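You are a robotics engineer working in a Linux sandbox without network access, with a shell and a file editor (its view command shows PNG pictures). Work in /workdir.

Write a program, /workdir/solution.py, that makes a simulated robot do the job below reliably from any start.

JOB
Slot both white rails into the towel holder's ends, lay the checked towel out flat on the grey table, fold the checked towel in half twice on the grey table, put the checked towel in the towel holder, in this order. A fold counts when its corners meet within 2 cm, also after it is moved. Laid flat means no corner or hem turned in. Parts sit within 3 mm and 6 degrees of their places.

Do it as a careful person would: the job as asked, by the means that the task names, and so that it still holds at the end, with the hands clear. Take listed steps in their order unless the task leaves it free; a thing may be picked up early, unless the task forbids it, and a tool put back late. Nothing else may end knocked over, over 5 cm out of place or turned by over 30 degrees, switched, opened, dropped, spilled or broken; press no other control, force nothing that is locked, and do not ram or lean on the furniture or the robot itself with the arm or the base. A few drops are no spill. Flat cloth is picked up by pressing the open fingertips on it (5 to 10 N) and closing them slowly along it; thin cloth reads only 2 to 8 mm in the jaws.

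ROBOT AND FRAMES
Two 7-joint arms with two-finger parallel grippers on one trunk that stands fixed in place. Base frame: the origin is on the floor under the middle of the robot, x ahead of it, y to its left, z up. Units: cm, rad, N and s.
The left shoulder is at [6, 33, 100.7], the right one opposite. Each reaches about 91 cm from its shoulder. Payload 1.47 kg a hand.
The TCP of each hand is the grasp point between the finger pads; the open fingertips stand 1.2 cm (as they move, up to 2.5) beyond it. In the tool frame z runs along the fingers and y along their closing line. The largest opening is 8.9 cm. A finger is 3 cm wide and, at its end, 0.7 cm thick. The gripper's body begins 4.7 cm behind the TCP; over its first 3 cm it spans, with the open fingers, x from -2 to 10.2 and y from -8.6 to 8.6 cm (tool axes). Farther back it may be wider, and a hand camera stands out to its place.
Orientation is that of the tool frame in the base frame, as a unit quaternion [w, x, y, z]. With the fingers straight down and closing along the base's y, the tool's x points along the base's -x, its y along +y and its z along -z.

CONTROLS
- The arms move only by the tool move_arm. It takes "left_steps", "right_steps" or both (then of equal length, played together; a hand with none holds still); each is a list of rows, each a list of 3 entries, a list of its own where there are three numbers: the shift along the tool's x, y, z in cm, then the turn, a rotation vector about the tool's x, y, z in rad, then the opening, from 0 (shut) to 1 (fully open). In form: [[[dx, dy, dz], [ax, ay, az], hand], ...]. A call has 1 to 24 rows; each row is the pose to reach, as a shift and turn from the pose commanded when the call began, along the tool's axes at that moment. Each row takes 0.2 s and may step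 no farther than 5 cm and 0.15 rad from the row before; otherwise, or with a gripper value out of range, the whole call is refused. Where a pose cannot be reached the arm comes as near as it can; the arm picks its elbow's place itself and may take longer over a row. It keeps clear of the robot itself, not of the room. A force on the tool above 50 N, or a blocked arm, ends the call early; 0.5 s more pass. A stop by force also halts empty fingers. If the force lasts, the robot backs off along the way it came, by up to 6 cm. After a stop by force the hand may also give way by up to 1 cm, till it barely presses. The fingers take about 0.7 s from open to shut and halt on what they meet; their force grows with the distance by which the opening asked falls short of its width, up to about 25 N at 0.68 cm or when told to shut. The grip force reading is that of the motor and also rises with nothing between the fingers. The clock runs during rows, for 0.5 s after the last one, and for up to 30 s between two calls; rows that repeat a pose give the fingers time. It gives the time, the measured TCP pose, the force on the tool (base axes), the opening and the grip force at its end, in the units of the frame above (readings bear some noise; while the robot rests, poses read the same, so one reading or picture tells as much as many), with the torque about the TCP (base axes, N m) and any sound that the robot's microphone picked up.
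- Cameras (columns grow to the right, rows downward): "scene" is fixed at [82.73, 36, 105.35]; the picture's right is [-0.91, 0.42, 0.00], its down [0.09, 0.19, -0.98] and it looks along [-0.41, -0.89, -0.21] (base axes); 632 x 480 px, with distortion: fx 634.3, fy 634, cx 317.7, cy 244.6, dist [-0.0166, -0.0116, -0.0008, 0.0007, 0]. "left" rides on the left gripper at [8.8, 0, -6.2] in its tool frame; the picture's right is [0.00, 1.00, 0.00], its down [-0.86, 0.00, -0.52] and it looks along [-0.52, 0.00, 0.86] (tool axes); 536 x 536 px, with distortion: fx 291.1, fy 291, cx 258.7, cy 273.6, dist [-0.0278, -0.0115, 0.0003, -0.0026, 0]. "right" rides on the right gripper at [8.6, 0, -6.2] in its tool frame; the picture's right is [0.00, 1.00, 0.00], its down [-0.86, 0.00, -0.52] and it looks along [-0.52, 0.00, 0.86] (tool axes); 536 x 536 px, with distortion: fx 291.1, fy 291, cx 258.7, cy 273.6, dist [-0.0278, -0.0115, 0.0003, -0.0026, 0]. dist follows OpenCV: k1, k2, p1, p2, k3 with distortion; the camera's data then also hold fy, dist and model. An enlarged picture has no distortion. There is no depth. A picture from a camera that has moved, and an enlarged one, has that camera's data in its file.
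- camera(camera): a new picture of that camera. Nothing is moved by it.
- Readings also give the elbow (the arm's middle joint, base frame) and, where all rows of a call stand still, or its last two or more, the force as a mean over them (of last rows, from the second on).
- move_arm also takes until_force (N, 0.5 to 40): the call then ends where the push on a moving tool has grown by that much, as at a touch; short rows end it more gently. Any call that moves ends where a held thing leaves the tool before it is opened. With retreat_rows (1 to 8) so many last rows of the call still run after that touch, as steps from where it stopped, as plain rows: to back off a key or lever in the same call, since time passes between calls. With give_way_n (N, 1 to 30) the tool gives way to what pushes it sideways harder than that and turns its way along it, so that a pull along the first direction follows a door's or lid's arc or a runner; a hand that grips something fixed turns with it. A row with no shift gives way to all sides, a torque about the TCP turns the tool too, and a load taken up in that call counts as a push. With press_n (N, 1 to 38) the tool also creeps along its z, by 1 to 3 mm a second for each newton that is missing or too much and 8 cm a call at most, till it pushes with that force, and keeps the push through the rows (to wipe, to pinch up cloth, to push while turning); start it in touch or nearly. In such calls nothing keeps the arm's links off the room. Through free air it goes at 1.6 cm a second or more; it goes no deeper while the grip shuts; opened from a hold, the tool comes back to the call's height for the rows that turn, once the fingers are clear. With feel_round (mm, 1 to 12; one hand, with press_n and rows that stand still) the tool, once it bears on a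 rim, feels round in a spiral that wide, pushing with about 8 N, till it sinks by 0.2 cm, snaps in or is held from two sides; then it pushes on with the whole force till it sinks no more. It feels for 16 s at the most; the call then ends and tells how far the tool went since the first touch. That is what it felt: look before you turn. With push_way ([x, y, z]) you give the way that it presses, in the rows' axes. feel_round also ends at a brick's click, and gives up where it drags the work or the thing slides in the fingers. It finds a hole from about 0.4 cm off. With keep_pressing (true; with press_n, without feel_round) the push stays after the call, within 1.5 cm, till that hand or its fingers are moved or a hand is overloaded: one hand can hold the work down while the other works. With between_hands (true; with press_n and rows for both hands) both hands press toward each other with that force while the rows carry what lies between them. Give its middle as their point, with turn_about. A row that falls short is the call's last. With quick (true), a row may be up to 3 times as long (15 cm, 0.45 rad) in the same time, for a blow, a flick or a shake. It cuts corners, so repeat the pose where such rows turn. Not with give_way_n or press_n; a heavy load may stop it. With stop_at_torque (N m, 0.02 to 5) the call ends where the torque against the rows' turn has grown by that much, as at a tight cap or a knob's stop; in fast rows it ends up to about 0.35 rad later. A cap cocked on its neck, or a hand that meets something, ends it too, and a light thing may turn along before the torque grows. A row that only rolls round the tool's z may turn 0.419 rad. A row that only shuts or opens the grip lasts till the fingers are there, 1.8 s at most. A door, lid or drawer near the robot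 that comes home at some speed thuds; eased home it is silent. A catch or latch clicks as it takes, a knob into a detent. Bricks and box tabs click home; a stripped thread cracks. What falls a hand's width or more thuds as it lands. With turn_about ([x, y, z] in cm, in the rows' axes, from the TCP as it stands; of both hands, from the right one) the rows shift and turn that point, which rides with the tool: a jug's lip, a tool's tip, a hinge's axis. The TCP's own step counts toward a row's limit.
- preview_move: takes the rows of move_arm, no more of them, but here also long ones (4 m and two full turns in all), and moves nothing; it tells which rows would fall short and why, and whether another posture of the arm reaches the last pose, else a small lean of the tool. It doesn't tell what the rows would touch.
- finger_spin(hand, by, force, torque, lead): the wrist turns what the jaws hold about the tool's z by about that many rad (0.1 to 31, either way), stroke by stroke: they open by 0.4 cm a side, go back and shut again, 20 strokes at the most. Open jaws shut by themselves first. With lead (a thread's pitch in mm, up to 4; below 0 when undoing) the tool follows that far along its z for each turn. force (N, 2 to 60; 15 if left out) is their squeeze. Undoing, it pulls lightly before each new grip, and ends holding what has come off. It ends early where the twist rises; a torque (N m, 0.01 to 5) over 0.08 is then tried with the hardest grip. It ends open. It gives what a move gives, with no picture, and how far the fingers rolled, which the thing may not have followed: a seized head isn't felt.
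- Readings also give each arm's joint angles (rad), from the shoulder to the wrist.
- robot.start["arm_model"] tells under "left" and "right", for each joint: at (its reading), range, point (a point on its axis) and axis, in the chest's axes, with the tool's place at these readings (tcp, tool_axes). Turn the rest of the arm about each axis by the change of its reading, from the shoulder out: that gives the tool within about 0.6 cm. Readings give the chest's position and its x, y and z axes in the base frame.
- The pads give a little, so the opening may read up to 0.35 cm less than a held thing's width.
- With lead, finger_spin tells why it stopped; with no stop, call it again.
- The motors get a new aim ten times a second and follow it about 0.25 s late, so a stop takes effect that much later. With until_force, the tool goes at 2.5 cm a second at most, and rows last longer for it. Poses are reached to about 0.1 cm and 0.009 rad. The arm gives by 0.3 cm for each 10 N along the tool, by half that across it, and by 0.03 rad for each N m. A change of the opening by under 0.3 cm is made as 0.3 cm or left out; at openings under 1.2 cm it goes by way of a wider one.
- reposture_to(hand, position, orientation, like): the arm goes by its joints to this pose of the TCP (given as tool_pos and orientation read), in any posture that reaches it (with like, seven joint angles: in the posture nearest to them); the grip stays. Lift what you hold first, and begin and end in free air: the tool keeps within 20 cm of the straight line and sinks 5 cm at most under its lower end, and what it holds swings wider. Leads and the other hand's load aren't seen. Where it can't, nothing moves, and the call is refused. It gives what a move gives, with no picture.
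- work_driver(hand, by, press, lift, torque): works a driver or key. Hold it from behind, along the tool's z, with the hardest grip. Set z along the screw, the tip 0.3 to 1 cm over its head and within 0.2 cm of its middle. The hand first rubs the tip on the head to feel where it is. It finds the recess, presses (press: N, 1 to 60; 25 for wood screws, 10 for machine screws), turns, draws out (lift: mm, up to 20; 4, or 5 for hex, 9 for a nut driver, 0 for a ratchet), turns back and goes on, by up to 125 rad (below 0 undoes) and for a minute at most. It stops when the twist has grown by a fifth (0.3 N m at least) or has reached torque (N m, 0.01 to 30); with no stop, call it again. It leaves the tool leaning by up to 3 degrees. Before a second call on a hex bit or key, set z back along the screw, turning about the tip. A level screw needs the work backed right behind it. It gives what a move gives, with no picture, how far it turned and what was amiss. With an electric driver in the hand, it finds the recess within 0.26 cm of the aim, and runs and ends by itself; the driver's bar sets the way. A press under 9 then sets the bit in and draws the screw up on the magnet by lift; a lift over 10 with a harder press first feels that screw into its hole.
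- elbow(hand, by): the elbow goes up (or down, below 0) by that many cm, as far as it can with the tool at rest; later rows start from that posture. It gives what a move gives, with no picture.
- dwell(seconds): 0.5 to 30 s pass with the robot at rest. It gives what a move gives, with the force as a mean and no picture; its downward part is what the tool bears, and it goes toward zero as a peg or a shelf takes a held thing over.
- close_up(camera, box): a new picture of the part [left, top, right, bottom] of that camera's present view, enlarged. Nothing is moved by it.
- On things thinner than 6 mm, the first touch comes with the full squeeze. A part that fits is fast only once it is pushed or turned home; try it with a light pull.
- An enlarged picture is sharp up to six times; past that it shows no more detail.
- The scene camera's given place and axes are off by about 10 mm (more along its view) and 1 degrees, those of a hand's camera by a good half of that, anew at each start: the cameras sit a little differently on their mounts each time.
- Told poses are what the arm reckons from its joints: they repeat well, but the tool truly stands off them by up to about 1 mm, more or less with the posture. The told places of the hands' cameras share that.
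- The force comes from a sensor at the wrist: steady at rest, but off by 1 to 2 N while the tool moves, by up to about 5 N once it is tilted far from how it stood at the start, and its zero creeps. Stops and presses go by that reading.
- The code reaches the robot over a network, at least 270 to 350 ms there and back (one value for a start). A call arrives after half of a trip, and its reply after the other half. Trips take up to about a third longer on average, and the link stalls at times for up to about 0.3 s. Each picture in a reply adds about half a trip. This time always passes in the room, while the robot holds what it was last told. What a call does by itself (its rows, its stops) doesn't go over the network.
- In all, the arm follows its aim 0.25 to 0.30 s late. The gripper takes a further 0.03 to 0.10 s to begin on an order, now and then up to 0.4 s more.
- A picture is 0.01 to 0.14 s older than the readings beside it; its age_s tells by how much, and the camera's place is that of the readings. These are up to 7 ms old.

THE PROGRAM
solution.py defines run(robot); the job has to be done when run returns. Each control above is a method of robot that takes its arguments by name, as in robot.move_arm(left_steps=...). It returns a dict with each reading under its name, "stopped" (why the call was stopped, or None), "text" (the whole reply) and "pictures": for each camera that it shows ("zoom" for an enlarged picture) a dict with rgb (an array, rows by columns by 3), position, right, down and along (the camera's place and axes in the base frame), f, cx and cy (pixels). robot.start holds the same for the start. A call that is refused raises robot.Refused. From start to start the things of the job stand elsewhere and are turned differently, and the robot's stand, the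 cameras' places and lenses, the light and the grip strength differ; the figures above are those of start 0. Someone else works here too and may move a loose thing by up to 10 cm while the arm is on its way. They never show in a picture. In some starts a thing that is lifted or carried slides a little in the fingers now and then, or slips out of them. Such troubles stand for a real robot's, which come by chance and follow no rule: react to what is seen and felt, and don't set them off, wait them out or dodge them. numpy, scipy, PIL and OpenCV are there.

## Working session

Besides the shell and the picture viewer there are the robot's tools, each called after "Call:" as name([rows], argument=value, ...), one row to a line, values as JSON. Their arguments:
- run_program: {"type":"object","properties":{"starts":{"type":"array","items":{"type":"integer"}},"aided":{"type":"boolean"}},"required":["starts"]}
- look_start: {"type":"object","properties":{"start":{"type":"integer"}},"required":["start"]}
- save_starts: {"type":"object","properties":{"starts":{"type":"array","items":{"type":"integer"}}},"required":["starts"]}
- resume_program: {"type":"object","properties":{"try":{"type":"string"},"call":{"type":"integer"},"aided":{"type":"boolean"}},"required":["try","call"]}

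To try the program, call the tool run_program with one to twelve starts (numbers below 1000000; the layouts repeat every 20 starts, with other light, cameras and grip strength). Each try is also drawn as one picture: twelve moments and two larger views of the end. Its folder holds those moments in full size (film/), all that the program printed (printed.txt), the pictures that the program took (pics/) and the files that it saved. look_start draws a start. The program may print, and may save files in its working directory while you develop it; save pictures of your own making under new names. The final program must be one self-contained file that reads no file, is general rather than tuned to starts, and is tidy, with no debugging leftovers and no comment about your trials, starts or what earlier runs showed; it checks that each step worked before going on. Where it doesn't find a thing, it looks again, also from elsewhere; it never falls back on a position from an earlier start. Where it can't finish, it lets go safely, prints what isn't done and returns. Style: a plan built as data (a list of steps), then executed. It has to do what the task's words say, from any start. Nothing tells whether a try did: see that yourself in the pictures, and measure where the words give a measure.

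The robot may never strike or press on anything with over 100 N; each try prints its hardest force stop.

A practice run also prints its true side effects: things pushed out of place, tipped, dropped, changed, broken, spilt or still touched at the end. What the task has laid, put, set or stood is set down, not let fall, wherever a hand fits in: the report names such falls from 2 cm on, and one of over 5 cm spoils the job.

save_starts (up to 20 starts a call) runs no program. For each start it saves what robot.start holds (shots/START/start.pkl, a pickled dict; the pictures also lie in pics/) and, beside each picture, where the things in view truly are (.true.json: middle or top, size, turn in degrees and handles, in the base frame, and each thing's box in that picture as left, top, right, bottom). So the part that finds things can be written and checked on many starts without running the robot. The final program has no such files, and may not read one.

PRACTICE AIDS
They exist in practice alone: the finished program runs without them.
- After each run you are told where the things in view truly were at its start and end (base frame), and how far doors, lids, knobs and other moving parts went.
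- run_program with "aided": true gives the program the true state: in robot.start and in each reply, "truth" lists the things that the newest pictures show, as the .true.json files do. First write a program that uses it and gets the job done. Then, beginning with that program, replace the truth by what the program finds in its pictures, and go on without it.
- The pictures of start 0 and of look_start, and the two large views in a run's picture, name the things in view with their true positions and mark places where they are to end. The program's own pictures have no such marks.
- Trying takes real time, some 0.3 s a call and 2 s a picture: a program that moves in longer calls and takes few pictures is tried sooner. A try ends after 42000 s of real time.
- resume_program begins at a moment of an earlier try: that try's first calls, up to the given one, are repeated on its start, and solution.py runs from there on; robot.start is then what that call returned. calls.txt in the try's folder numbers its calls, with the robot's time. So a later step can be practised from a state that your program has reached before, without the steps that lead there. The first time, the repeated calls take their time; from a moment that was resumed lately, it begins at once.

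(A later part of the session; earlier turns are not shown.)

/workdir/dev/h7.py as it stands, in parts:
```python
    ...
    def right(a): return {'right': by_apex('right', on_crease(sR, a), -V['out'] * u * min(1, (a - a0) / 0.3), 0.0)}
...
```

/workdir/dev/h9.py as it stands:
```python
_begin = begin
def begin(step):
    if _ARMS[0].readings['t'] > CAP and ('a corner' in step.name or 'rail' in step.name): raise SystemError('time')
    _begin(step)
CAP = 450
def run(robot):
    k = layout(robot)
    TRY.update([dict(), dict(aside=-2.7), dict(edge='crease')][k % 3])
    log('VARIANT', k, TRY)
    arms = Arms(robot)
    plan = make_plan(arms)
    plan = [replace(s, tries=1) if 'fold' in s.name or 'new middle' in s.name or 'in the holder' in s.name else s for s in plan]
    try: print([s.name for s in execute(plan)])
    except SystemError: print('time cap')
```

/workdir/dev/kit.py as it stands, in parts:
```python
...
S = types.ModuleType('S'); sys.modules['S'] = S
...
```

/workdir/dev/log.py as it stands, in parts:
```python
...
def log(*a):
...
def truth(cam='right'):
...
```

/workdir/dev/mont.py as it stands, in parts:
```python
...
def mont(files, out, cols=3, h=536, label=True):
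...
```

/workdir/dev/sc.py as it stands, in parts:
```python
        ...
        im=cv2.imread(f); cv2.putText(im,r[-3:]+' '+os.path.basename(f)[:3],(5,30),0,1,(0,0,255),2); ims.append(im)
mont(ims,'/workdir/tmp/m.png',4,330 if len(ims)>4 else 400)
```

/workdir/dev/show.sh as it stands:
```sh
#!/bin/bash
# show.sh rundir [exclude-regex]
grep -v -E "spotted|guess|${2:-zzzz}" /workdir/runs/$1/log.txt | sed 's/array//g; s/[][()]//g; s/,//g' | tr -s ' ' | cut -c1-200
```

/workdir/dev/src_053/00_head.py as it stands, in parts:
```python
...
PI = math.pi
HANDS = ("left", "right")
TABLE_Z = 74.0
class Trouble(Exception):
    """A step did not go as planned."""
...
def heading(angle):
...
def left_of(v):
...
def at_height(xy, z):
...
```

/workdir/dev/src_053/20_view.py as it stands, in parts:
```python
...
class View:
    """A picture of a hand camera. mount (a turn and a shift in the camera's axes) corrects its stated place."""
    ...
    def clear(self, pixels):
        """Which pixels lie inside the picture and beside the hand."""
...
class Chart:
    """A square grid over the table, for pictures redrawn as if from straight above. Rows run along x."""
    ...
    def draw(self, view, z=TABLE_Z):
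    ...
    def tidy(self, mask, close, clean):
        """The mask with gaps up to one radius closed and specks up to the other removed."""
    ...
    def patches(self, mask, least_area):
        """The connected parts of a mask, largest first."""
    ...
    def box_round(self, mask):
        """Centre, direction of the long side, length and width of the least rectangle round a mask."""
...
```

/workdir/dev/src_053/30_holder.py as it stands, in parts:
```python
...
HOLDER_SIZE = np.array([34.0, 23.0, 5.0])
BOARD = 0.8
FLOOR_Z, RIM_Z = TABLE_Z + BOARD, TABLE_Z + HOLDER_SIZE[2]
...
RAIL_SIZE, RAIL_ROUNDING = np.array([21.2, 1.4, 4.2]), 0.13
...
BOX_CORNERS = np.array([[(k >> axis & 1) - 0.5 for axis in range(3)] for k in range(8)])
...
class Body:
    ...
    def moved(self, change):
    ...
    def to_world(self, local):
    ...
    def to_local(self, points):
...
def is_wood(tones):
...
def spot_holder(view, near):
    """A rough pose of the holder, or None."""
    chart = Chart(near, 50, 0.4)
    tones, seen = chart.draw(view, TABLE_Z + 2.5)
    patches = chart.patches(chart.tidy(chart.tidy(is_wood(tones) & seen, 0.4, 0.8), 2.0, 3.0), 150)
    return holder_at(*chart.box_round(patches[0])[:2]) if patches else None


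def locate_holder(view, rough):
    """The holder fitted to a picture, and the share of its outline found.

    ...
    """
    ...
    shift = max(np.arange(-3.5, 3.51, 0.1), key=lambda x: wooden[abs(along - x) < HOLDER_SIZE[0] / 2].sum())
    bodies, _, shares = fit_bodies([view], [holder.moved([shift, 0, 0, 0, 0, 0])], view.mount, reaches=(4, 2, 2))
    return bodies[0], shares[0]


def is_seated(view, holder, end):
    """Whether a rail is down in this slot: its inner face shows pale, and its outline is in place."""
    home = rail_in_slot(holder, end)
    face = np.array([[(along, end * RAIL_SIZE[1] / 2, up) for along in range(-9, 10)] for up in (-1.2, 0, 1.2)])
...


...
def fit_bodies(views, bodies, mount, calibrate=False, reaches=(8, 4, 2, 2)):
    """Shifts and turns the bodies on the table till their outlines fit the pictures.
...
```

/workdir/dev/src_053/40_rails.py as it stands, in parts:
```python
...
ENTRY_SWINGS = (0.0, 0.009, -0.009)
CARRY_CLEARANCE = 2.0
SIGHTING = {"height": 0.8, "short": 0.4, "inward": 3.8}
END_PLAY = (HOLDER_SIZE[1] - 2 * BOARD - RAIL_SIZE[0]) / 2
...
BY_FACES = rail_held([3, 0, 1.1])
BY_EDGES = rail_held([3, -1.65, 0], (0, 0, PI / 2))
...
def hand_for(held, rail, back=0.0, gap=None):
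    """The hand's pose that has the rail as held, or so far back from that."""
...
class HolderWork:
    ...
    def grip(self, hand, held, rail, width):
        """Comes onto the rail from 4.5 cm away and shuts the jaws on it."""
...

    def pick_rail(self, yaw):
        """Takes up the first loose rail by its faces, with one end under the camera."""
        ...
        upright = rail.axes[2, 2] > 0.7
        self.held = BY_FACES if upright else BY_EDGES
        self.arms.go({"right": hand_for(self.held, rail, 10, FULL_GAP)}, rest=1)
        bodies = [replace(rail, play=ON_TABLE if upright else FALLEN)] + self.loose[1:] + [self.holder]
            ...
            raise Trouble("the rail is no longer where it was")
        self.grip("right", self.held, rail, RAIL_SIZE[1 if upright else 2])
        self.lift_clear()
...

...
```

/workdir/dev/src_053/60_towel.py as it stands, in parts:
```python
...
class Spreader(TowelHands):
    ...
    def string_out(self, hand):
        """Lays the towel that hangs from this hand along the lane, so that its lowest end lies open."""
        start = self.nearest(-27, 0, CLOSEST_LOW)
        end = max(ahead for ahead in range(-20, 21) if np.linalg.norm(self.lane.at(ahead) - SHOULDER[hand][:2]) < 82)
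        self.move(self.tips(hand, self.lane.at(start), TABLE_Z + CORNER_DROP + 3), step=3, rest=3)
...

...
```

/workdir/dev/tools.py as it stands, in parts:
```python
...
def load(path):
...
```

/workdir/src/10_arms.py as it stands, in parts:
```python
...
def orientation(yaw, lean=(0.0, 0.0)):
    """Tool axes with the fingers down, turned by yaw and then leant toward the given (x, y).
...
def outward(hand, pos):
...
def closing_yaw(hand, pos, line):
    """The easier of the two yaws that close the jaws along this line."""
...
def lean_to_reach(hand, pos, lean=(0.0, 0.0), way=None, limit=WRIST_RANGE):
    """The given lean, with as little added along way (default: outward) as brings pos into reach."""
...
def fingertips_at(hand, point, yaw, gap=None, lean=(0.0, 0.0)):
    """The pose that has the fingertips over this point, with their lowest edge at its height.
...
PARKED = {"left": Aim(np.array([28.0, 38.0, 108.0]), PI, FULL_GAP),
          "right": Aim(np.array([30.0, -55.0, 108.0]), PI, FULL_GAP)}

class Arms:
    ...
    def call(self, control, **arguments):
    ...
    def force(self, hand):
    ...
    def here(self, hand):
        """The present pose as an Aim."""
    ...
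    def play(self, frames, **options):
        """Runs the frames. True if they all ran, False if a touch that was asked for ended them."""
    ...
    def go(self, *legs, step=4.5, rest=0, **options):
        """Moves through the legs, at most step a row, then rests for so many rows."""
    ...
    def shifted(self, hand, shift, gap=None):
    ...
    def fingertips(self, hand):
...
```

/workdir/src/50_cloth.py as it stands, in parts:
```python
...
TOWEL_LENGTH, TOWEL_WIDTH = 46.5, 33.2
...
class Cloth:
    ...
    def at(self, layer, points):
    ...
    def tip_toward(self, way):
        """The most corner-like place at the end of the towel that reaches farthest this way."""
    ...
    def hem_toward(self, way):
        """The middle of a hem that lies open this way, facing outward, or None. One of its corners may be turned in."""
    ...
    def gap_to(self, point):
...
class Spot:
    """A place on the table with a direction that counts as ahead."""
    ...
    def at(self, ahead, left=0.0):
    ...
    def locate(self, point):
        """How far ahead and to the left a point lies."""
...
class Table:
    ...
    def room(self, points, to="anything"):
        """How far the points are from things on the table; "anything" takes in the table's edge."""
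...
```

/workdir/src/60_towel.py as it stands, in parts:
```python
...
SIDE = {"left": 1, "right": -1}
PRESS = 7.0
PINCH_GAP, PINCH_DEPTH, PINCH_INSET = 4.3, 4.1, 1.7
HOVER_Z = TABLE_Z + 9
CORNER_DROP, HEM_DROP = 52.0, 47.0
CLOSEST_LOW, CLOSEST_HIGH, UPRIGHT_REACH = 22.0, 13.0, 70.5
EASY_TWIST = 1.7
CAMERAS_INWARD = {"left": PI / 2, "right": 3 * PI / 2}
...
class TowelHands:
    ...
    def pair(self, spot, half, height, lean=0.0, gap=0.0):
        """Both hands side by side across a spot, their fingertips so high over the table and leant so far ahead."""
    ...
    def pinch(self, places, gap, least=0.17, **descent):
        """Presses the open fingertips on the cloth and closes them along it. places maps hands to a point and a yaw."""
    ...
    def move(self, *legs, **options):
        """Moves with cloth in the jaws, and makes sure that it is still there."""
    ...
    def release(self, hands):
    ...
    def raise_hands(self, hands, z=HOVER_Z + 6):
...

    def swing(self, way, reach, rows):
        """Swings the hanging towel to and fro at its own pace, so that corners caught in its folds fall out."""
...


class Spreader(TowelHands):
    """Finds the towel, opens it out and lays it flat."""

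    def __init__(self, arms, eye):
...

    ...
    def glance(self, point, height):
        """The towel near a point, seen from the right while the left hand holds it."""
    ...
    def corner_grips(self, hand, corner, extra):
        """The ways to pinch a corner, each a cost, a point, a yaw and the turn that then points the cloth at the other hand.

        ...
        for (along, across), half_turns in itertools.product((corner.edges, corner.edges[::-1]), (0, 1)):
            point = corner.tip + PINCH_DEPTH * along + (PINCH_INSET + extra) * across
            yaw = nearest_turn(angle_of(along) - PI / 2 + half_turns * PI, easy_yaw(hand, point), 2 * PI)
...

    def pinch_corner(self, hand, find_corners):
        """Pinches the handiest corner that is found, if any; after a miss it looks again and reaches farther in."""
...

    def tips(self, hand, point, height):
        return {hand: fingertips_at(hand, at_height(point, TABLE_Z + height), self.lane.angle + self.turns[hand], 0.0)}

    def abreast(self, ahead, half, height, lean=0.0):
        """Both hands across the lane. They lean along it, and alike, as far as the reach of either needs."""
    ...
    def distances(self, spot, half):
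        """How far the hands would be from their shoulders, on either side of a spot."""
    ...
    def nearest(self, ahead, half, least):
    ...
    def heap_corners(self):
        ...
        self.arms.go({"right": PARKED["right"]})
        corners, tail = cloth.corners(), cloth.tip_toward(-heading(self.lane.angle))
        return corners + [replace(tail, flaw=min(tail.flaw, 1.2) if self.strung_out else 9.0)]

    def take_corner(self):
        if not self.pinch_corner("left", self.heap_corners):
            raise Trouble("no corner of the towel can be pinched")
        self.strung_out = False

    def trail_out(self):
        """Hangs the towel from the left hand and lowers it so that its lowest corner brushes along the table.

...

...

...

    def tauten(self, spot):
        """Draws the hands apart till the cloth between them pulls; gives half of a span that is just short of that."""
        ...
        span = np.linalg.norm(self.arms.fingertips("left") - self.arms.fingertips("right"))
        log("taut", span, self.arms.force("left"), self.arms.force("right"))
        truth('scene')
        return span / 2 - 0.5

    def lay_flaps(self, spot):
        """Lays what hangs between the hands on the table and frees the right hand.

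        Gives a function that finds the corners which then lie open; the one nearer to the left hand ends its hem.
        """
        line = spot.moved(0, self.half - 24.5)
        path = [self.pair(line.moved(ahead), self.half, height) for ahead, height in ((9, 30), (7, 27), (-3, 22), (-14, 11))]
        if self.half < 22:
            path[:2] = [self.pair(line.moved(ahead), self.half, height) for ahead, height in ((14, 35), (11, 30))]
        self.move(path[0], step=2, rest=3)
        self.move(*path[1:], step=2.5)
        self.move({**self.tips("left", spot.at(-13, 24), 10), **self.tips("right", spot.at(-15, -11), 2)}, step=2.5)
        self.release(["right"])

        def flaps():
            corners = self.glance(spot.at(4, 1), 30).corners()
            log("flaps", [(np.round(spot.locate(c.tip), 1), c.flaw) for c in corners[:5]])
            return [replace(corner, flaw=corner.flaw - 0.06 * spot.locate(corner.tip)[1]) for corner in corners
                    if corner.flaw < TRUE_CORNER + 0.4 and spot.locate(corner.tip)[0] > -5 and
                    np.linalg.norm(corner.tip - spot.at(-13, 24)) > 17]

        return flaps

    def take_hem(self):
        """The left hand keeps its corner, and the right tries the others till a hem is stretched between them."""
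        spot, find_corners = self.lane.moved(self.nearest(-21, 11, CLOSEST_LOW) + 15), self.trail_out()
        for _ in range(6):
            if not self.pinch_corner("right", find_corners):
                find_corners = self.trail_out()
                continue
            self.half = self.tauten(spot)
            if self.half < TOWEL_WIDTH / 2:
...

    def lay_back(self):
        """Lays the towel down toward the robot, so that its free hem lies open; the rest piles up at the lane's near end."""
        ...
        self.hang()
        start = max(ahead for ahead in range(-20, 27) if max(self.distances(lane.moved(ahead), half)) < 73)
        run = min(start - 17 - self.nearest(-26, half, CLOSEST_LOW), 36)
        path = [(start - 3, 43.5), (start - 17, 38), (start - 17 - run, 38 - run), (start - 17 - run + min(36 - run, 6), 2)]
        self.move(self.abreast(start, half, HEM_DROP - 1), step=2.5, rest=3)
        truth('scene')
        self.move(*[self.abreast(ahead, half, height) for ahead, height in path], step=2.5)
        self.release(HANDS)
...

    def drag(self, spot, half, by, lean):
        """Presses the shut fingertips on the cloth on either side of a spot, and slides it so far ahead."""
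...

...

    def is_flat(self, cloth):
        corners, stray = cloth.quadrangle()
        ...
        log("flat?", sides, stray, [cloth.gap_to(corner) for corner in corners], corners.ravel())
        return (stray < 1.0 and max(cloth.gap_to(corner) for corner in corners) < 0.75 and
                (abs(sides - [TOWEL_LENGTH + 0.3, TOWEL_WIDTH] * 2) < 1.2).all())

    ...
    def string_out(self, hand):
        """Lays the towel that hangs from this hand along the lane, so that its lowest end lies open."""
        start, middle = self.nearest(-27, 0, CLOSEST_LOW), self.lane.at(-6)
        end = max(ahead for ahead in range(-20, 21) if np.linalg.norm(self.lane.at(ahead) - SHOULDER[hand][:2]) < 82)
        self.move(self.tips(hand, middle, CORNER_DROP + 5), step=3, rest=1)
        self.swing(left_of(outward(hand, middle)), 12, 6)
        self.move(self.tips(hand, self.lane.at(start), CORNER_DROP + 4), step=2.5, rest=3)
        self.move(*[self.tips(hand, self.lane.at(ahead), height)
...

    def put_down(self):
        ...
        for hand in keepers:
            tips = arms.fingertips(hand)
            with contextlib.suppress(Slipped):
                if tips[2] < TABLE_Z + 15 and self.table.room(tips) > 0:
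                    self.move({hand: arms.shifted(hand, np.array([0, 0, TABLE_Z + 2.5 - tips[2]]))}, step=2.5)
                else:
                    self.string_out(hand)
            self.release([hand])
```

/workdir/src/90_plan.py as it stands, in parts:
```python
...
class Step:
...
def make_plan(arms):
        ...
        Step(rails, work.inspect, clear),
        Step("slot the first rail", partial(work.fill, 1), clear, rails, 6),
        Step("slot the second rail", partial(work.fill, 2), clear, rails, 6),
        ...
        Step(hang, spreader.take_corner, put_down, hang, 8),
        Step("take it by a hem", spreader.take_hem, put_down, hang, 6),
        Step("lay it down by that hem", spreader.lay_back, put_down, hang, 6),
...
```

```bash
cd /workdir
for d in runs/056_*; do echo $d; bash dev/show.sh ${d#runs/} "^spot|  moved|^cloth|TRUTH" | grep -E "^(tail|taut|flaps|grip right|TROUBLE)" | awk '/^tail/{printf " tail %s/%s",$4,$5} /^taut/{printf " SPAN %s\n",$2} /^flaps/{printf "   flaps %s %s %s | %s %s %s | %s %s %s",$2,$3,$4,$5,$6,$7,$8,$9,$10} /^TROUBLE/{print "   T"}' | head -7; done; cat src/20_view.py | sed -n 95,141p
```

```text
runs/056_start160
   T
   T
 tail 2.28/28.51 SPAN 47.89
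   flaps -0. 2.5 0.29 | -1.4 -7.1 0.37 | -18.2 -12.9 6.6 SPAN 25.1
   T
 tail 1.58/35.87 tail 2.02/34.49 SPAN 48.31
   flaps 1.9 -8.1 0.29 | -17.4 -16.7 2.38 |    SPAN 41.69
runs/056_start161
   T
   T
   T
   T
   T
   T
   T
runs/056_start162
   T
 tail 0.43/36.41 SPAN 51.86
   flaps 3.1 6.9 0.42 | -16.1 -20.5 1.38 | 0.8 -6.1 1.42 SPAN 27.81
   T
 tail 2.76/32.7 SPAN 50.95
   flaps -0.4 -8.5 0.29 | -1.6 8.7 0.59 | -16.6 -16.2 1.37 SPAN 25.61
   T
runs/056_start163
 tail 0.48/34.8 SPAN 51.88
   flaps 0.7 -3.4 0.36 | -12.5 -13.9 2.5 | -18.3 -15.3 2.66 SPAN 41.64
   flaps -16.1 -16.3 2.4 | -18.7 -13.9 2.95 | -18.4 -7.8 7.79 tail 1.63/35.8 SPAN 51.93
   flaps -2.8 -7.2 0.94 | -17.4 -16.9 1.51 | 2.8 7.2 1.84 SPAN 41.01
   flaps 4. -7.5 0.43 | 4.9 4.3 1.22 |    SPAN 40.78
   T
 tail 1.67/36.81 SPAN 51.91
runs/056_start164
 tail 2.59/32.18 tail 2.28/32.36 SPAN 51.78
   flaps -7.1 -5.9 2.01 | -7.7 2.2 2.87 | -11. -14. 3.43 tail 1.14/31.98 SPAN 51.79
   flaps -0.7 7.3 1.03 | -18. -14.9 1.12 | -0.1 -5.7 1.39 SPAN 24.96
   T
runs/056_start166
   T
 tail 0.43/32.4 SPAN 51.8
   flaps 1.5 8.4 0.32 | 0.1 -6.3 0.43 | -14. -16.1 2.15 SPAN 25.51
   T
 tail 0.22/20.39 SPAN 47.3
   flaps -0.3 -12.4 0.35 | -4.5 19. 1.0 | -19. -15.8 1.31 SPAN 48.11
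   flaps 3.4 -15.2 0.44 | -6.1 29.2 1.38 | -18.9 -17.8 1.81 SPAN 48.16
runs/056_start167
 tail 0.59/25.06 tail 0.59/25.56 SPAN 45.23
   flaps 9. 9.6 0.29 | -19.2 -15.5 2.1 | -11. -18.2 4.64 SPAN 29.94
   T
 tail 1.9/38.55 SPAN 51.84
   flaps -1.4 8.7 0.46 | -14.2 -17. 2.22 | -5.2 -7.4 2.34 SPAN 25.04
   T
runs/056_start168
 tail 1.47/31.51 tail 1.58/31.49 tail 1.41/31.15 tail 1.1/32.43 SPAN 48.89
   flaps -0.7 10.5 0.33 | -3.3 -4.7 1.44 | -19.2 -17.7 1.54 SPAN 24.01
   T
 tail 1.68/27.86 SPAN 48.92
   flaps 2.2 15.9 0.49 | -19.2 6.7 2.54 | -20. -14.8 3.27   T
runs/056_start169
 tail 0.77/33.14 SPAN 51.5
   flaps 2.1 5.4 0.36 | -15.9 -16.9 0.78 | -2. -4.9 0.81 SPAN 26.27
   T
 tail 2.19/29.4 SPAN 47.36
   flaps -3.5 -7. 0.31 | -18. -18.9 2.34 | -9.6 -15.2 2.84 SPAN 33.53
   T
 tail 3.01/14.04 tail 2.58/14.93 tail 0.68/17.0 tail 0.75/13.6 tail 1.69/14.33 tail 0.84/13.89   T
runs/056_start171
 tail 0.4/27.23 SPAN 51.99
   flaps 6.7 11.2 0.34 | -19.7 -13.9 1.17 | -3. -6.1 2.18 SPAN 29.8
   T
 tail 0.75/15.58 tail 0.54/16.63 tail 0.38/18.09 SPAN 39.53
   flaps -0.5 -16.8 0.24 | -17.5 -14.8 2.13 | -18.5 -13. 3.09 SPAN 43.16
   flaps 1.7 -10. 0.25 | -21.2 -16.5 1.06 | -12.8 -16.5 3.17 SPAN 40.38
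   flaps 1.9 -11.2 0.3 | -19.3 -13.6 1.2 |    SPAN 46.75
runs/056_start173
   T
   T
   T
   T
   T
   T
   T
runs/056_start177
 tail 0.5/23.87 SPAN 51.17
   flaps -0.2 15.1 0.33 | -1. -9.4 0.47 | -18.2 -16.1 1.99 SPAN 40.76
   flaps -2.5 7.4 1.02 | -19.4 -13.4 1.27 | 3.5 -15.7 2.43 SPAN 19.09
   T
 tail 0.3/26.62 SPAN 47.25
   flaps 1.1 -9.6 0.28 | -16.8 -16.6 1.22 | -18.1 -13. 1.86 SPAN 39.52
   flaps 7.3 -13.4 0.35 | -20. -15.3 1.36 |    SPAN 47.64

    def __init__(self, centre, half, cell):
        self.cell = cell
        self.origin = np.asarray(centre, float)[:2] - half
        self.size = int(2 * half / cell) + 1
        self.points = self.origin + cell * np.moveaxis(np.indices((self.size, self.size)), 0, -1)

    def draw(self, view, z=TABLE_Z):
        return view.tones(at_height(self.points, z))

    def place(self, pixels):
        """Table coordinates of OpenCV points."""
        return self.origin + self.cell * np.asarray(pixels, float)[..., ::-1]

    def pixel(self, points):
        return ((np.asarray(points, float)[..., :2] - self.origin) / self.cell)[..., ::-1]

    def disc(self, radius):
        size = 2 * max(1, round(radius / self.cell)) + 1
        return cv2.getStructuringElement(cv2.MORPH_ELLIPSE, (size, size))

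    def tidy(self, mask, close, clean):
        """The mask with gaps up to one radius closed and specks up to the other removed."""
        mask = cv2.morphologyEx(mask.astype(np.uint8), cv2.MORPH_CLOSE, self.disc(close))
        return cv2.morphologyEx(mask, cv2.MORPH_OPEN, self.disc(clean)) > 0

    def grown(self, mask, radius):
        return cv2.dilate(mask.astype(np.uint8), self.disc(radius)) > 0

    def patches(self, mask, least_area):
        """The connected parts of a mask, largest first."""
        labels, count = ndimage.label(mask)
        areas = np.bincount(labels.ravel(), minlength=count + 1)[1:] * self.cell**2
        return [labels == k + 1 for k in np.argsort(-areas) if areas[k] >= least_area]

    def box_round(self, mask):
        """Centre, direction of the long side, length and width of the least rectangle round a mask."""
        corners = cv2.boxPoints(cv2.minAreaRect(self.points[mask].astype(np.float32))).astype(float)
        short, long = sorted([corners[1] - corners[0], corners[2] - corners[1]], key=np.linalg.norm)
        return corners.mean(0), angle_of(long), np.linalg.norm(long), np.linalg.norm(short)

    def fill(self, polygon):
        mask = np.zeros((self.size, self.size), np.uint8)
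        cv2.fillPoly(mask, [np.int32(np.round(self.pixel(polygon) * 16))], 1, shift=4)
        return mask > 0
```

```bash
cd /workdir; python3 - <<'E'
import re
def sub(f,a,b,n=1):
    s=open(f).read(); assert a in s,(f,a); open(f,'w').write(s.replace(a,b) if n==0 else s.replace(a,b,n))
def between(f,a,b,new):
    s=open(f).read(); i=s.index(a); j=s.index(b,i) if b else len(s); open(f,'w').write(s[:i]+new+s[j:])
# holder fit
between('src/30_holder.py','    bodies, _, shares = fit_bodies([view], [holder.moved([shift','\n\ndef is_seated','''    fits = [fit_bodies([view], [holder.moved([shift, aside, 0, 0, 0, 0])], view.mount, reaches=(4, 2, 2)) for aside in (0, BOARD, -BOARD)]
    bodies, _, shares = max(fits, key=lambda fit: fit[2][0])
    return bodies[0], shares[0]
''')
# rail by the wall
sub('src/40_rails.py','''    def pick_rail(self, yaw):''','''    def draw_from_wall(self, rail, inward):
        """Presses the shut fingertips on a rail, and slides it so far toward the holder's middle."""
        arms, yaw = self.arms, closing_yaw("right", rail.centre, inward)
        top = rail.to_world(BOX_CORNERS * RAIL_SIZE)[:, 2].max()
        arms.go({"right": fingertips_at("right", at_height(rail.centre, RIM_Z + 3), yaw, 0.0)}, rest=1)
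        arms.go({"right": fingertips_at("right", at_height(rail.centre, top - 0.3), yaw, 0.0)}, until_force=3)
        pos, axes = arms.pos("right"), arms.axes("right")
        arms.play([{"right": (pos + share * inward, axes, 0.0)} for share in [0, 0, 0, *np.linspace(0, 1, 12)]], press_n=5)
        arms.go({"right": arms.shifted("right", np.array([0, 0, 5]))})

    def pick_rail(self, yaw):''')
sub('src/40_rails.py','''        self.held = BY_FACES if upright else BY_EDGES
''','''        self.held, width = (BY_FACES, RAIL_SIZE[1]) if upright else (BY_EDGES, RAIL_SIZE[2])
        _, aside, height = self.holder.to_local(hand_for(self.held, rail).pos)
        if width / 2 + FINGER_ROOM > HOLDER_SIZE[1] / 2 - abs(aside) > 0 and height < HOLDER_SIZE[2]:
            self.draw_from_wall(rail, (math.copysign(3.6, aside) - aside) * self.holder.axes[:, 1])
            raise Trouble("the rail lay too near the holder's wall")
''')
sub('src/40_rails.py','self.grip("right", self.held, rail, RAIL_SIZE[1 if upright else 2])','self.grip("right", self.held, rail, width)')
sub('src/40_rails.py','CARRY_CLEARANCE = 2.0\n','CARRY_CLEARANCE, FINGER_ROOM = 2.0, 4.4\n')
sub('src/90_plan.py','clear, rails, 6)','clear, rails, 8)',0)
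sub('src/10_arms.py','np.array([30.0, -55.0, 108.0])','np.array([21.0, -66.0, 108.0])')

f='src/60_towel.py'
sub(f,'PINCH_GAP, PINCH_DEPTH, PINCH_INSET = 4.3, 4.1, 1.7','PINCH_GAP, PINCH_DEPTH, PINCH_INSET = 4.3, 4.1, 1.7\nCORNER_DEPTH = {"left": 3.3, "right": PINCH_DEPTH}')
sub(f,'point = corner.tip + PINCH_DEPTH * along + (PINCH_INSET + extra) * across','point = corner.tip + (CORNER_DEPTH[hand] + extra / 2) * along + (PINCH_INSET + extra) * across')
between(f,'    def swing(self','\n\nclass Spreader','''    def swing(self, stroke):
        """Swings the hanging towel by this stroke and back at its own pace, so that corners caught in its folds fall out."""
        start = {hand: (self.arms.pos(hand), self.arms.axes(hand)) for hand in self.arms.holding}
        self.arms.play([{hand: (pos + at_height(stroke * (1 - math.cos(phase)) / 2, 0), axes, 0.0) for hand, (pos, axes) in start.items()}
                        for phase in np.arange(1, 3 * SWING_ROWS + 1) * 2 * PI / SWING_ROWS], quick=True)
        self.arms.call("dwell", seconds=1.0)
''')
sub(f,'EASY_TWIST = 1.7','EASY_TWIST, SWING_ROWS = 1.7, 6')
sub(f,'''        corners, tail = cloth.corners(), cloth.tip_toward(-heading(self.lane.angle))
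        return corners + [replace(tail, flaw=min(tail.flaw, 1.2) if self.strung_out else 9.0)]''','''        corners, tail = cloth.corners(), cloth.tip_toward(-heading(self.lane.angle))
        return corners + [replace(tail, flaw=min(tail.flaw, 0.4) if self.strung_out else 9.0)]''')
between(f,'    def trail_out(self)','    def tauten','''    def swing_by_corner(self, hand):
        middle = self.lane.at(-6)
        stroke = 24 * SIDE[hand] * left_of(outward(hand, middle))
        self.move({hand: self.arms.shifted(hand, np.array([0, 0, 12]))}, self.tips(hand, middle - stroke / 2, CORNER_DROP + 5), step=3, rest=1)
        self.swing(stroke)

    def take_diagonal(self):
        """Hangs the towel from the left hand, brushes its lowest corner along the table and takes that with the right."""
        line = Spot(self.lane.at(-9, -3), self.lane.angle + 1.1).moved(26)
        self.swing_by_corner("left")
        self.move(self.tips("left", line.at(-39), CORNER_DROP + 4), step=2.5, rest=3)
        self.move(self.tips("left", line.at(-37), CORNER_DROP), self.tips("left", line.at(-21), CORNER_DROP - 6),
                  self.tips("left", line.centre, 28), step=2.5)

        def tail():
            corner = self.glance(line.at(-28), 22).tip_toward(-heading(line.angle))
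            log("tail", corner.tip, corner.flaw, np.linalg.norm(corner.tip - line.centre))
            return [corner] if np.linalg.norm(corner.tip - line.centre) > 22 else []

        self.pinch_corner("right", tail, "the towel does not hang from a corner")

''')
between(f,'    def lay_flaps(self','    def lay_back','''    def lay_flaps(self, spot):
        """Lays the two corners that hang between the hands on the table, and frees the right hand."""
        line = spot.moved(0, self.half - 24.5)
        self.move(self.pair(line.moved(9), self.half, 30), step=2, rest=3)
        self.move(*[self.pair(line.moved(ahead), self.half, height) for ahead, height in ((7, 27), (-3, 22), (-14, 11))], step=2.5)
        self.move({**self.tips("left", spot.at(-13, 24), 11), **self.tips("right", spot.at(-15, -11), 2)}, step=2.5)
        self.release(["right"])

    def take_hem(self):
        """Stretches the diagonal, and then trades the right hand's corner for the one next to the left hand's."""
        spot = self.lane.moved(self.nearest(-21, 11, CLOSEST_LOW) + 15)

        def next_corner():
            corners = self.glance(spot.at(4, 3), 30).corners()
            log("flaps", [(np.round(spot.locate(c.tip), 1), c.flaw) for c in corners[:5]])
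            return [corner for corner in corners if corner.flaw < 2.3 and np.linalg.norm(corner.tip - spot.at(2, 9)) < 9]

        self.half = self.tauten(spot)
        if self.half > TOWEL_WIDTH / 2:
            self.lay_flaps(spot)
            self.pinch_corner("right", next_corner, "no corner lies next to the held one")
            self.half = self.tauten(spot)
        if self.half > TOWEL_WIDTH / 2:
            raise Trouble("the corners in hand do not end one hem")

    def hang(self):
        """Lifts the towel clear by both hands and swings it out."""
        self.move(self.abreast(self.nearest(-24, self.half, CLOSEST_LOW) + 14, self.half, HEM_DROP + 1), step=3, rest=1)
        self.swing(-14 * heading(self.lane.angle))

''')
between(f,'    def pinch_corner(self','    def tips(','''    def pinch_corner(self, hand, find_corners, complaint):
        """Pinches the handiest corner that is found; after a miss it looks again and reaches farther in."""
        for extra in (0.0, 0.8, 1.6):
            ways = [(2 * corner.flaw + cost, *way) for corner in find_corners() for cost, *way in self.corner_grips(hand, corner, extra)]
            if not ways:
                raise Trouble(complaint)
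            cost, point, yaw, self.turns[hand] = min(ways, key=lambda way: way[0])
            log("grip", hand, cost, point, yaw, self.turns[hand])
            with contextlib.suppress(Missed):
                return self.pinch({hand: (point, yaw)}, PINCH_GAP)
        raise Trouble("the towel's corner cannot be pinched")

''')
sub(f,'''        if not self.pinch_corner("left", self.heap_corners):
            raise Trouble("no corner of the towel can be pinched")
''','''        self.pinch_corner("left", self.heap_corners, "no corner of the towel is in sight")
''')
between(f,'    def drag(self','    def is_flat','''    def on_table(self, spot, half, height, gap):
        """Both hands low beside a spot, leant along its direction as far as the reach of either needs."""
        way = heading(spot.angle)
        needed = max(lean_to_reach(hand, at_height(spot.at(0, SIDE[hand] * half), TABLE_Z + 2.5), way=way) @ way for hand in HANDS)
        return self.pair(spot, half, height, needed, gap)

    def slide(self, spot, stops):
        """Presses both hands on the cloth and takes them through the stops, each a distance ahead and an opening."""
        legs = [self.on_table(spot.moved(ahead), self.half, 0.1, gap) for ahead, gap in stops]
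        self.arms.holding.clear()
        self.arms.play([{hand: (aim.pos, orientation(aim.yaw, aim.lean), aim.gap) for hand, aim in leg.items()} for leg in legs], press_n=PRESS)
        log("slid", [(hand, self.arms.fingertips(hand), self.arms.force(hand), self.arms.here(hand).lean) for hand in HANDS])

    def farthest(self, half, reach):
        """The last place along the lane that keeps both hands within this reach of their shoulders."""
        return max(ahead for ahead in range(-20, 27) if max(self.distances(self.lane.moved(ahead), half)) < reach)

    def lay_away(self):
        """Lays the towel down away from the robot, brushes the held hem outward, spreads it and draws the towel straight."""
        half, lane = self.half, self.lane
        start = self.nearest(-33, half, CLOSEST_HIGH)
        rest = min(self.farthest(half, UPRIGHT_REACH - 3), max(start + 45, 13))
        pull = max(TOWEL_LENGTH / 2 - PINCH_DEPTH - rest, 7.5)
        self.move(self.abreast(start, half, 45), step=2, rest=3)
        self.move(self.abreast(start + 2, half, 42), self.abreast(start + 14, half, 36.5), self.abreast(rest + 3, half, 4, 0.45), step=2.5)
        self.move(self.abreast(rest + 0.5, half, 1.2, 0.3), self.abreast(rest, half, 0.4), step=0.8)
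        truth('scene')
        self.slide(lane.moved(rest), [(0, 0.0)] * 3 + [(gap / 2, gap) for gap in np.linspace(1.4, PINCH_GAP, 6)] +
                   [(ahead, PINCH_GAP) for ahead in np.linspace(PINCH_GAP / 2, pull, 14)])
        truth('scene')
        self.raise_hands(HANDS)
        self.where = lane.at(rest + pull - 19)

    def relay(self, cloth):
        """Takes the towel by its far hem and lays it out. A hem beyond the upright hands' reach is first drawn nearer."""
        hem = cloth.hem_toward(heading(self.lane.angle))
        if hem is None:
            raise Trouble("the towel's far hem does not lie open")
        insets = {hand: PINCH_INSET + 2.7 * (cloth.gap_to(hem.at(0, SIDE[hand] * TOWEL_WIDTH / 2)) > 1.2) for hand in HANDS}
        spot = hem.moved(-PINCH_DEPTH, (insets["right"] - insets["left"]) / 2)
        self.half, self.turns = (TOWEL_WIDTH - sum(insets.values())) / 2, dict(CAMERAS_INWARD)
        beyond = max(self.distances(spot, self.half)) - UPRIGHT_REACH
        log("relay", hem.centre, hem.angle, insets, beyond)
        self.arms.go(self.pair(spot.moved(-5), self.half + 2, 20, gap=PINCH_GAP))
        if beyond > 0:
            self.arms.go(self.on_table(spot.moved(-3), self.half, 5, PINCH_GAP), rest=1)
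            self.arms.go(self.on_table(spot.moved(-3), self.half, 0.4, PINCH_GAP), step=1.2)
            self.slide(spot.moved(-3), [(ahead, PINCH_GAP) for ahead in [0, 0, *np.linspace(0, -1.1 * beyond - 3, 20)]])
            self.raise_hands(HANDS)
            return
        self.pinch({hand: (spot.at(0, SIDE[hand] * self.half), spot.angle + self.turns[hand]) for hand in HANDS}, PINCH_GAP)
        self.half -= 0.2
        self.move(self.pair(spot.moved(-5), self.half, 12), step=3)
        self.hang()
        self.lay_away()

''')
sub(f,'start = max(ahead for ahead in range(-20, 27) if max(self.distances(lane.moved(ahead), half)) < 73)','start = self.farthest(half, 73)')
sub(f,'''        self.move(self.abreast(start, half, HEM_DROP - 1), step=2.5, rest=3)
        truth('scene')
''','''        self.move(self.abreast(start, half, HEM_DROP - 1), step=2.5, rest=3)
''')
sub(f,'''self.arms.force("left"), self.arms.force("right"))
        truth('scene')
''','''self.arms.force("left"), self.arms.force("right"))
''')
sub(f,'return (stray < 1.0 and max(cloth.gap_to(corner) for corner in corners) < 0.75 and','return (stray < 1.1 and max(cloth.gap_to(corner) for corner in corners) < 1.1 and')
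sub(f,'''        start, middle = self.nearest(-27, 0, CLOSEST_LOW), self.lane.at(-6)
''','''        start = self.nearest(-27, 0, CLOSEST_LOW)
''')
sub(f,'''        self.move(self.tips(hand, middle, CORNER_DROP + 5), step=3, rest=1)
        self.swing(left_of(outward(hand, middle)), 12, 6)
''','''        self.swing_by_corner(hand)
''')
between(f,'            tips = arms.fingertips(hand)\n',None,'''            tips = arms.fingertips(hand)
            way = np.linspace(tips[:2], self.lane.centre, 20)
            spot = way[np.argmax(np.minimum(self.table.room(way, "tall things") - 13, self.table.room(way) - 3).clip(None, 0))]
            with contextlib.suppress(Slipped):
                if tips[2] < TABLE_Z + 15:
                    self.move(self.tips(hand, spot, 12), self.tips(hand, spot, 2.5), step=2)
                else:
                    self.string_out(hand)
            self.release([hand])

''')
sub('src/90_plan.py','''        Step("take it by a hem"''','''        Step("take the opposite corner", spreader.take_diagonal, put_down, hang, 6),
        Step("take it by a hem"''')
E
bash dev/build.sh dev/which.py dev/h9.py; python3 dev/undef.py; cat > dev/t26.py <<'E'
from kit import *
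d='/workdir/runs/056_start161'
st=pickle.load(open(sorted(glob.glob(d+'/state_*'))[3],'rb')); mount=st[0]['mount']
for n in ('071','091','099','046'):
    v=S.View(load(f'{d}/pics/{n}_right.png'),mount); t=time.time()
    h,share=S.locate_holder(v,S.spot_holder(v,(42,-55))); print(n,h.centre,share,time.time()-t)
E
cd dev; python3 t26.py
```

```text
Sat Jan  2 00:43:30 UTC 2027
undefined set()
unused {'restore'}
unknown attrs set()
071 [ 40.07 -57.06  74.  ] 0.04032258064516129 0.25611066818237305
091 [ 42.07 -55.01  74.  ] 0.7741935483870968 0.24571633338928223
099 [ 41.09 -55.65  74.  ] 0.1890547263681592 0.489577054977417
046 [ 41.94 -55.5   74.  ] 0.7983870967741935 0.4914569854736328
```

```bash
cd /workdir/dev; cat > t26.py <<'E'
from kit import *
d='/workdir/runs/056_start161'
st=pickle.load(open(sorted(glob.glob(d+'/state_*'))[3],'rb')); mount=st[0]['mount']
ims=[]
for n in ('071','091','099','046'):
    v=S.View(load(f'{d}/pics/{n}_right.png'),mount); t=time.time()
    ch=S.Chart((42,-55),30,0.4); tones,seen=ch.draw(v,76.5); w=S.is_wood(tones)&seen; a=ch.tidy(w,.4,.8); b=ch.tidy(a,2,3)
    ims.append(np.stack([w,a,b],-1).astype(np.uint8)*255); print(ch.box_round(ch.patches(b,150)[0]))
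mont(ims,'/workdir/tmp/m.png',4,300)
E
python3 t26.py
```

```text
(array([ 42.19, -59.35]), -0.2186691638566488, np.float64(30.37026326708856), np.float64(17.701525026993217))
(array([ 42.52, -58.23]), -0.20539535083825372, np.float64(30.429975024720072), np.float64(18.812739807993683))
(array([ 42.37, -58.55]), -0.19739615127568516, np.float64(30.358784302884622), np.float64(17.336668141714636))
(array([ 42.96, -55.78]), -0.2074962393488755, np.float64(30.4277345537853), np.float64(24.741853744533273))
```

View /workdir/tmp/m.png

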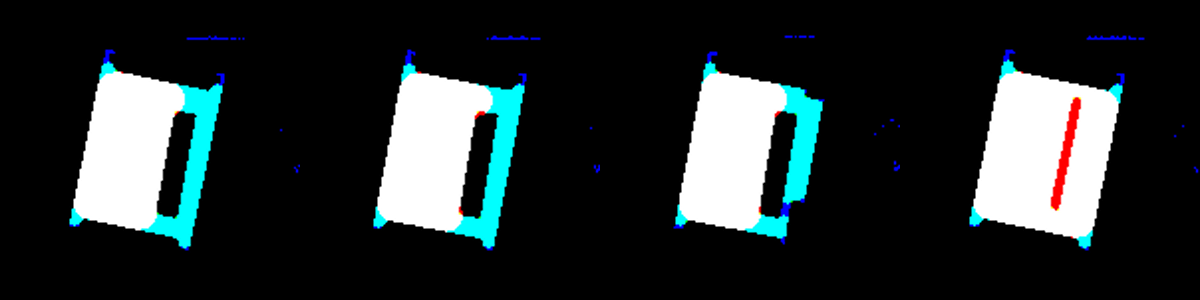

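```bash
cd /workdir; cat > dev/ed.py <<'E'
import os
os.chdir('/workdir')
def sub(f,a,b,n=1):
    s=open(f).read(); assert a in s,(f,a); open(f,'w').write(s.replace(a,b) if n==0 else s.replace(a,b,n))
def between(f,a,b,new):
    s=open(f).read(); i=s.index(a); j=s.index(b,i) if b else len(s); open(f,'w').write(s[:i]+new+s[j:])
E
cd dev; python3 - <<'E'
from ed import *
between('src/30_holder.py','    fits = [fit_bodies([view], [holder.moved([shift','\n\ndef is_seated','''    bodies, _, shares = fit_bodies([view], [holder.moved([shift, 0, 0, 0, 0, 0])], view.mount, reaches=(4, 2, 2))
    return bodies[0], shares[0]
''')
sub('src/30_holder.py','''    patches = chart.patches(chart.tidy(chart.tidy(is_wood(tones) & seen, 0.4, 0.8), 2.0, 3.0), 150)
''','''    wood = ndimage.binary_fill_holes(chart.tidy(chart.tidy(is_wood(tones) & seen, 0.4, 0.8), 2.8, 0.4))
    patches = chart.patches(chart.tidy(wood, 0.4, 3.0), 150)
''')
E
cat > t26.py <<'E'
from kit import *
import re
S.log=lambda *a:None
d='/workdir/runs/056_start161'
st=pickle.load(open(sorted(glob.glob(d+'/state_*'))[3],'rb')); mount=st[0]['mount']
for n in ('071','091','099','046'):
    v=S.View(load(f'{d}/pics/{n}_right.png'),mount); t=time.time()
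    h,share=S.locate_holder(v,S.spot_holder(v,(42,-55))); print(n,h.centre,share,time.time()-t)
for d in sorted(glob.glob('/workdir/runs/05[36]_*')):
    st=pickle.load(open(sorted(glob.glob(d+'/state_*'))[3],'rb')); mount=st[0]['mount']; c=st[1]['holder']['centre']
    fs=sorted(glob.glob(d+'/pics/*_right.png')); out=[]
    for f in (fs[1],fs[6],fs[11]):
        v=S.View(load(f),mount); r=S.spot_holder(v,c)
        out.append(None if r is None else round(float(np.linalg.norm(r.centre-c)),1))
    print(d[-3:],out,end='; ')
E
python3 t26.py
```

```text
071 [ 41.93 -55.48  74.  ] 0.7701612903225806 0.1281580924987793
091 [ 42.07 -55.01  74.  ] 0.7741935483870968 0.12157154083251953
099 [ 42.06 -55.03  74.  ] 0.8010204081632653 0.1233522891998291
046 [ 41.94 -55.5   74.  ] 0.7983870967741935 0.12408900260925293
141 [0.5, 0.3, 9.9]; 142 [0.3, 2.0, 10.4]; 143 [0.1, 0.2, 8.6]; 144 [0.3, 0.1, 10.9]; 146 [0.2, 1.6, None]; 147 [0.4, 0.0, 9.6]; 148 [0.6, 0.2, 8.4]; 152 [0.6, 0.2, 9.4]; 153 [0.3, 0.1, 9.1]; 155 [0.4, 0.0, 9.4]; 157 [0.0, 0.4, 10.7]; 158 [0.1, 0.2, None]; 160 [0.4, 0.4, 9.5]; 161 [0.6, 0.2, 9.4]; 162 [0.3, 1.3, None]; 163 [0.1, 0.2, None]; 164 [0.4, 0.3, 8.7]; 166 [0.1, 0.8, None]; 167 [0.3, 0.1, 8.2]; 168 [0.6, 0.2, 9.8]; 169 [0.4, 1.5, 8.7]; 171 [0.5, 0.0, 8.9]; 173 [0.1, 0.1, 9.3]; 177 [0.2, 0.4, 9.7]; 
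```

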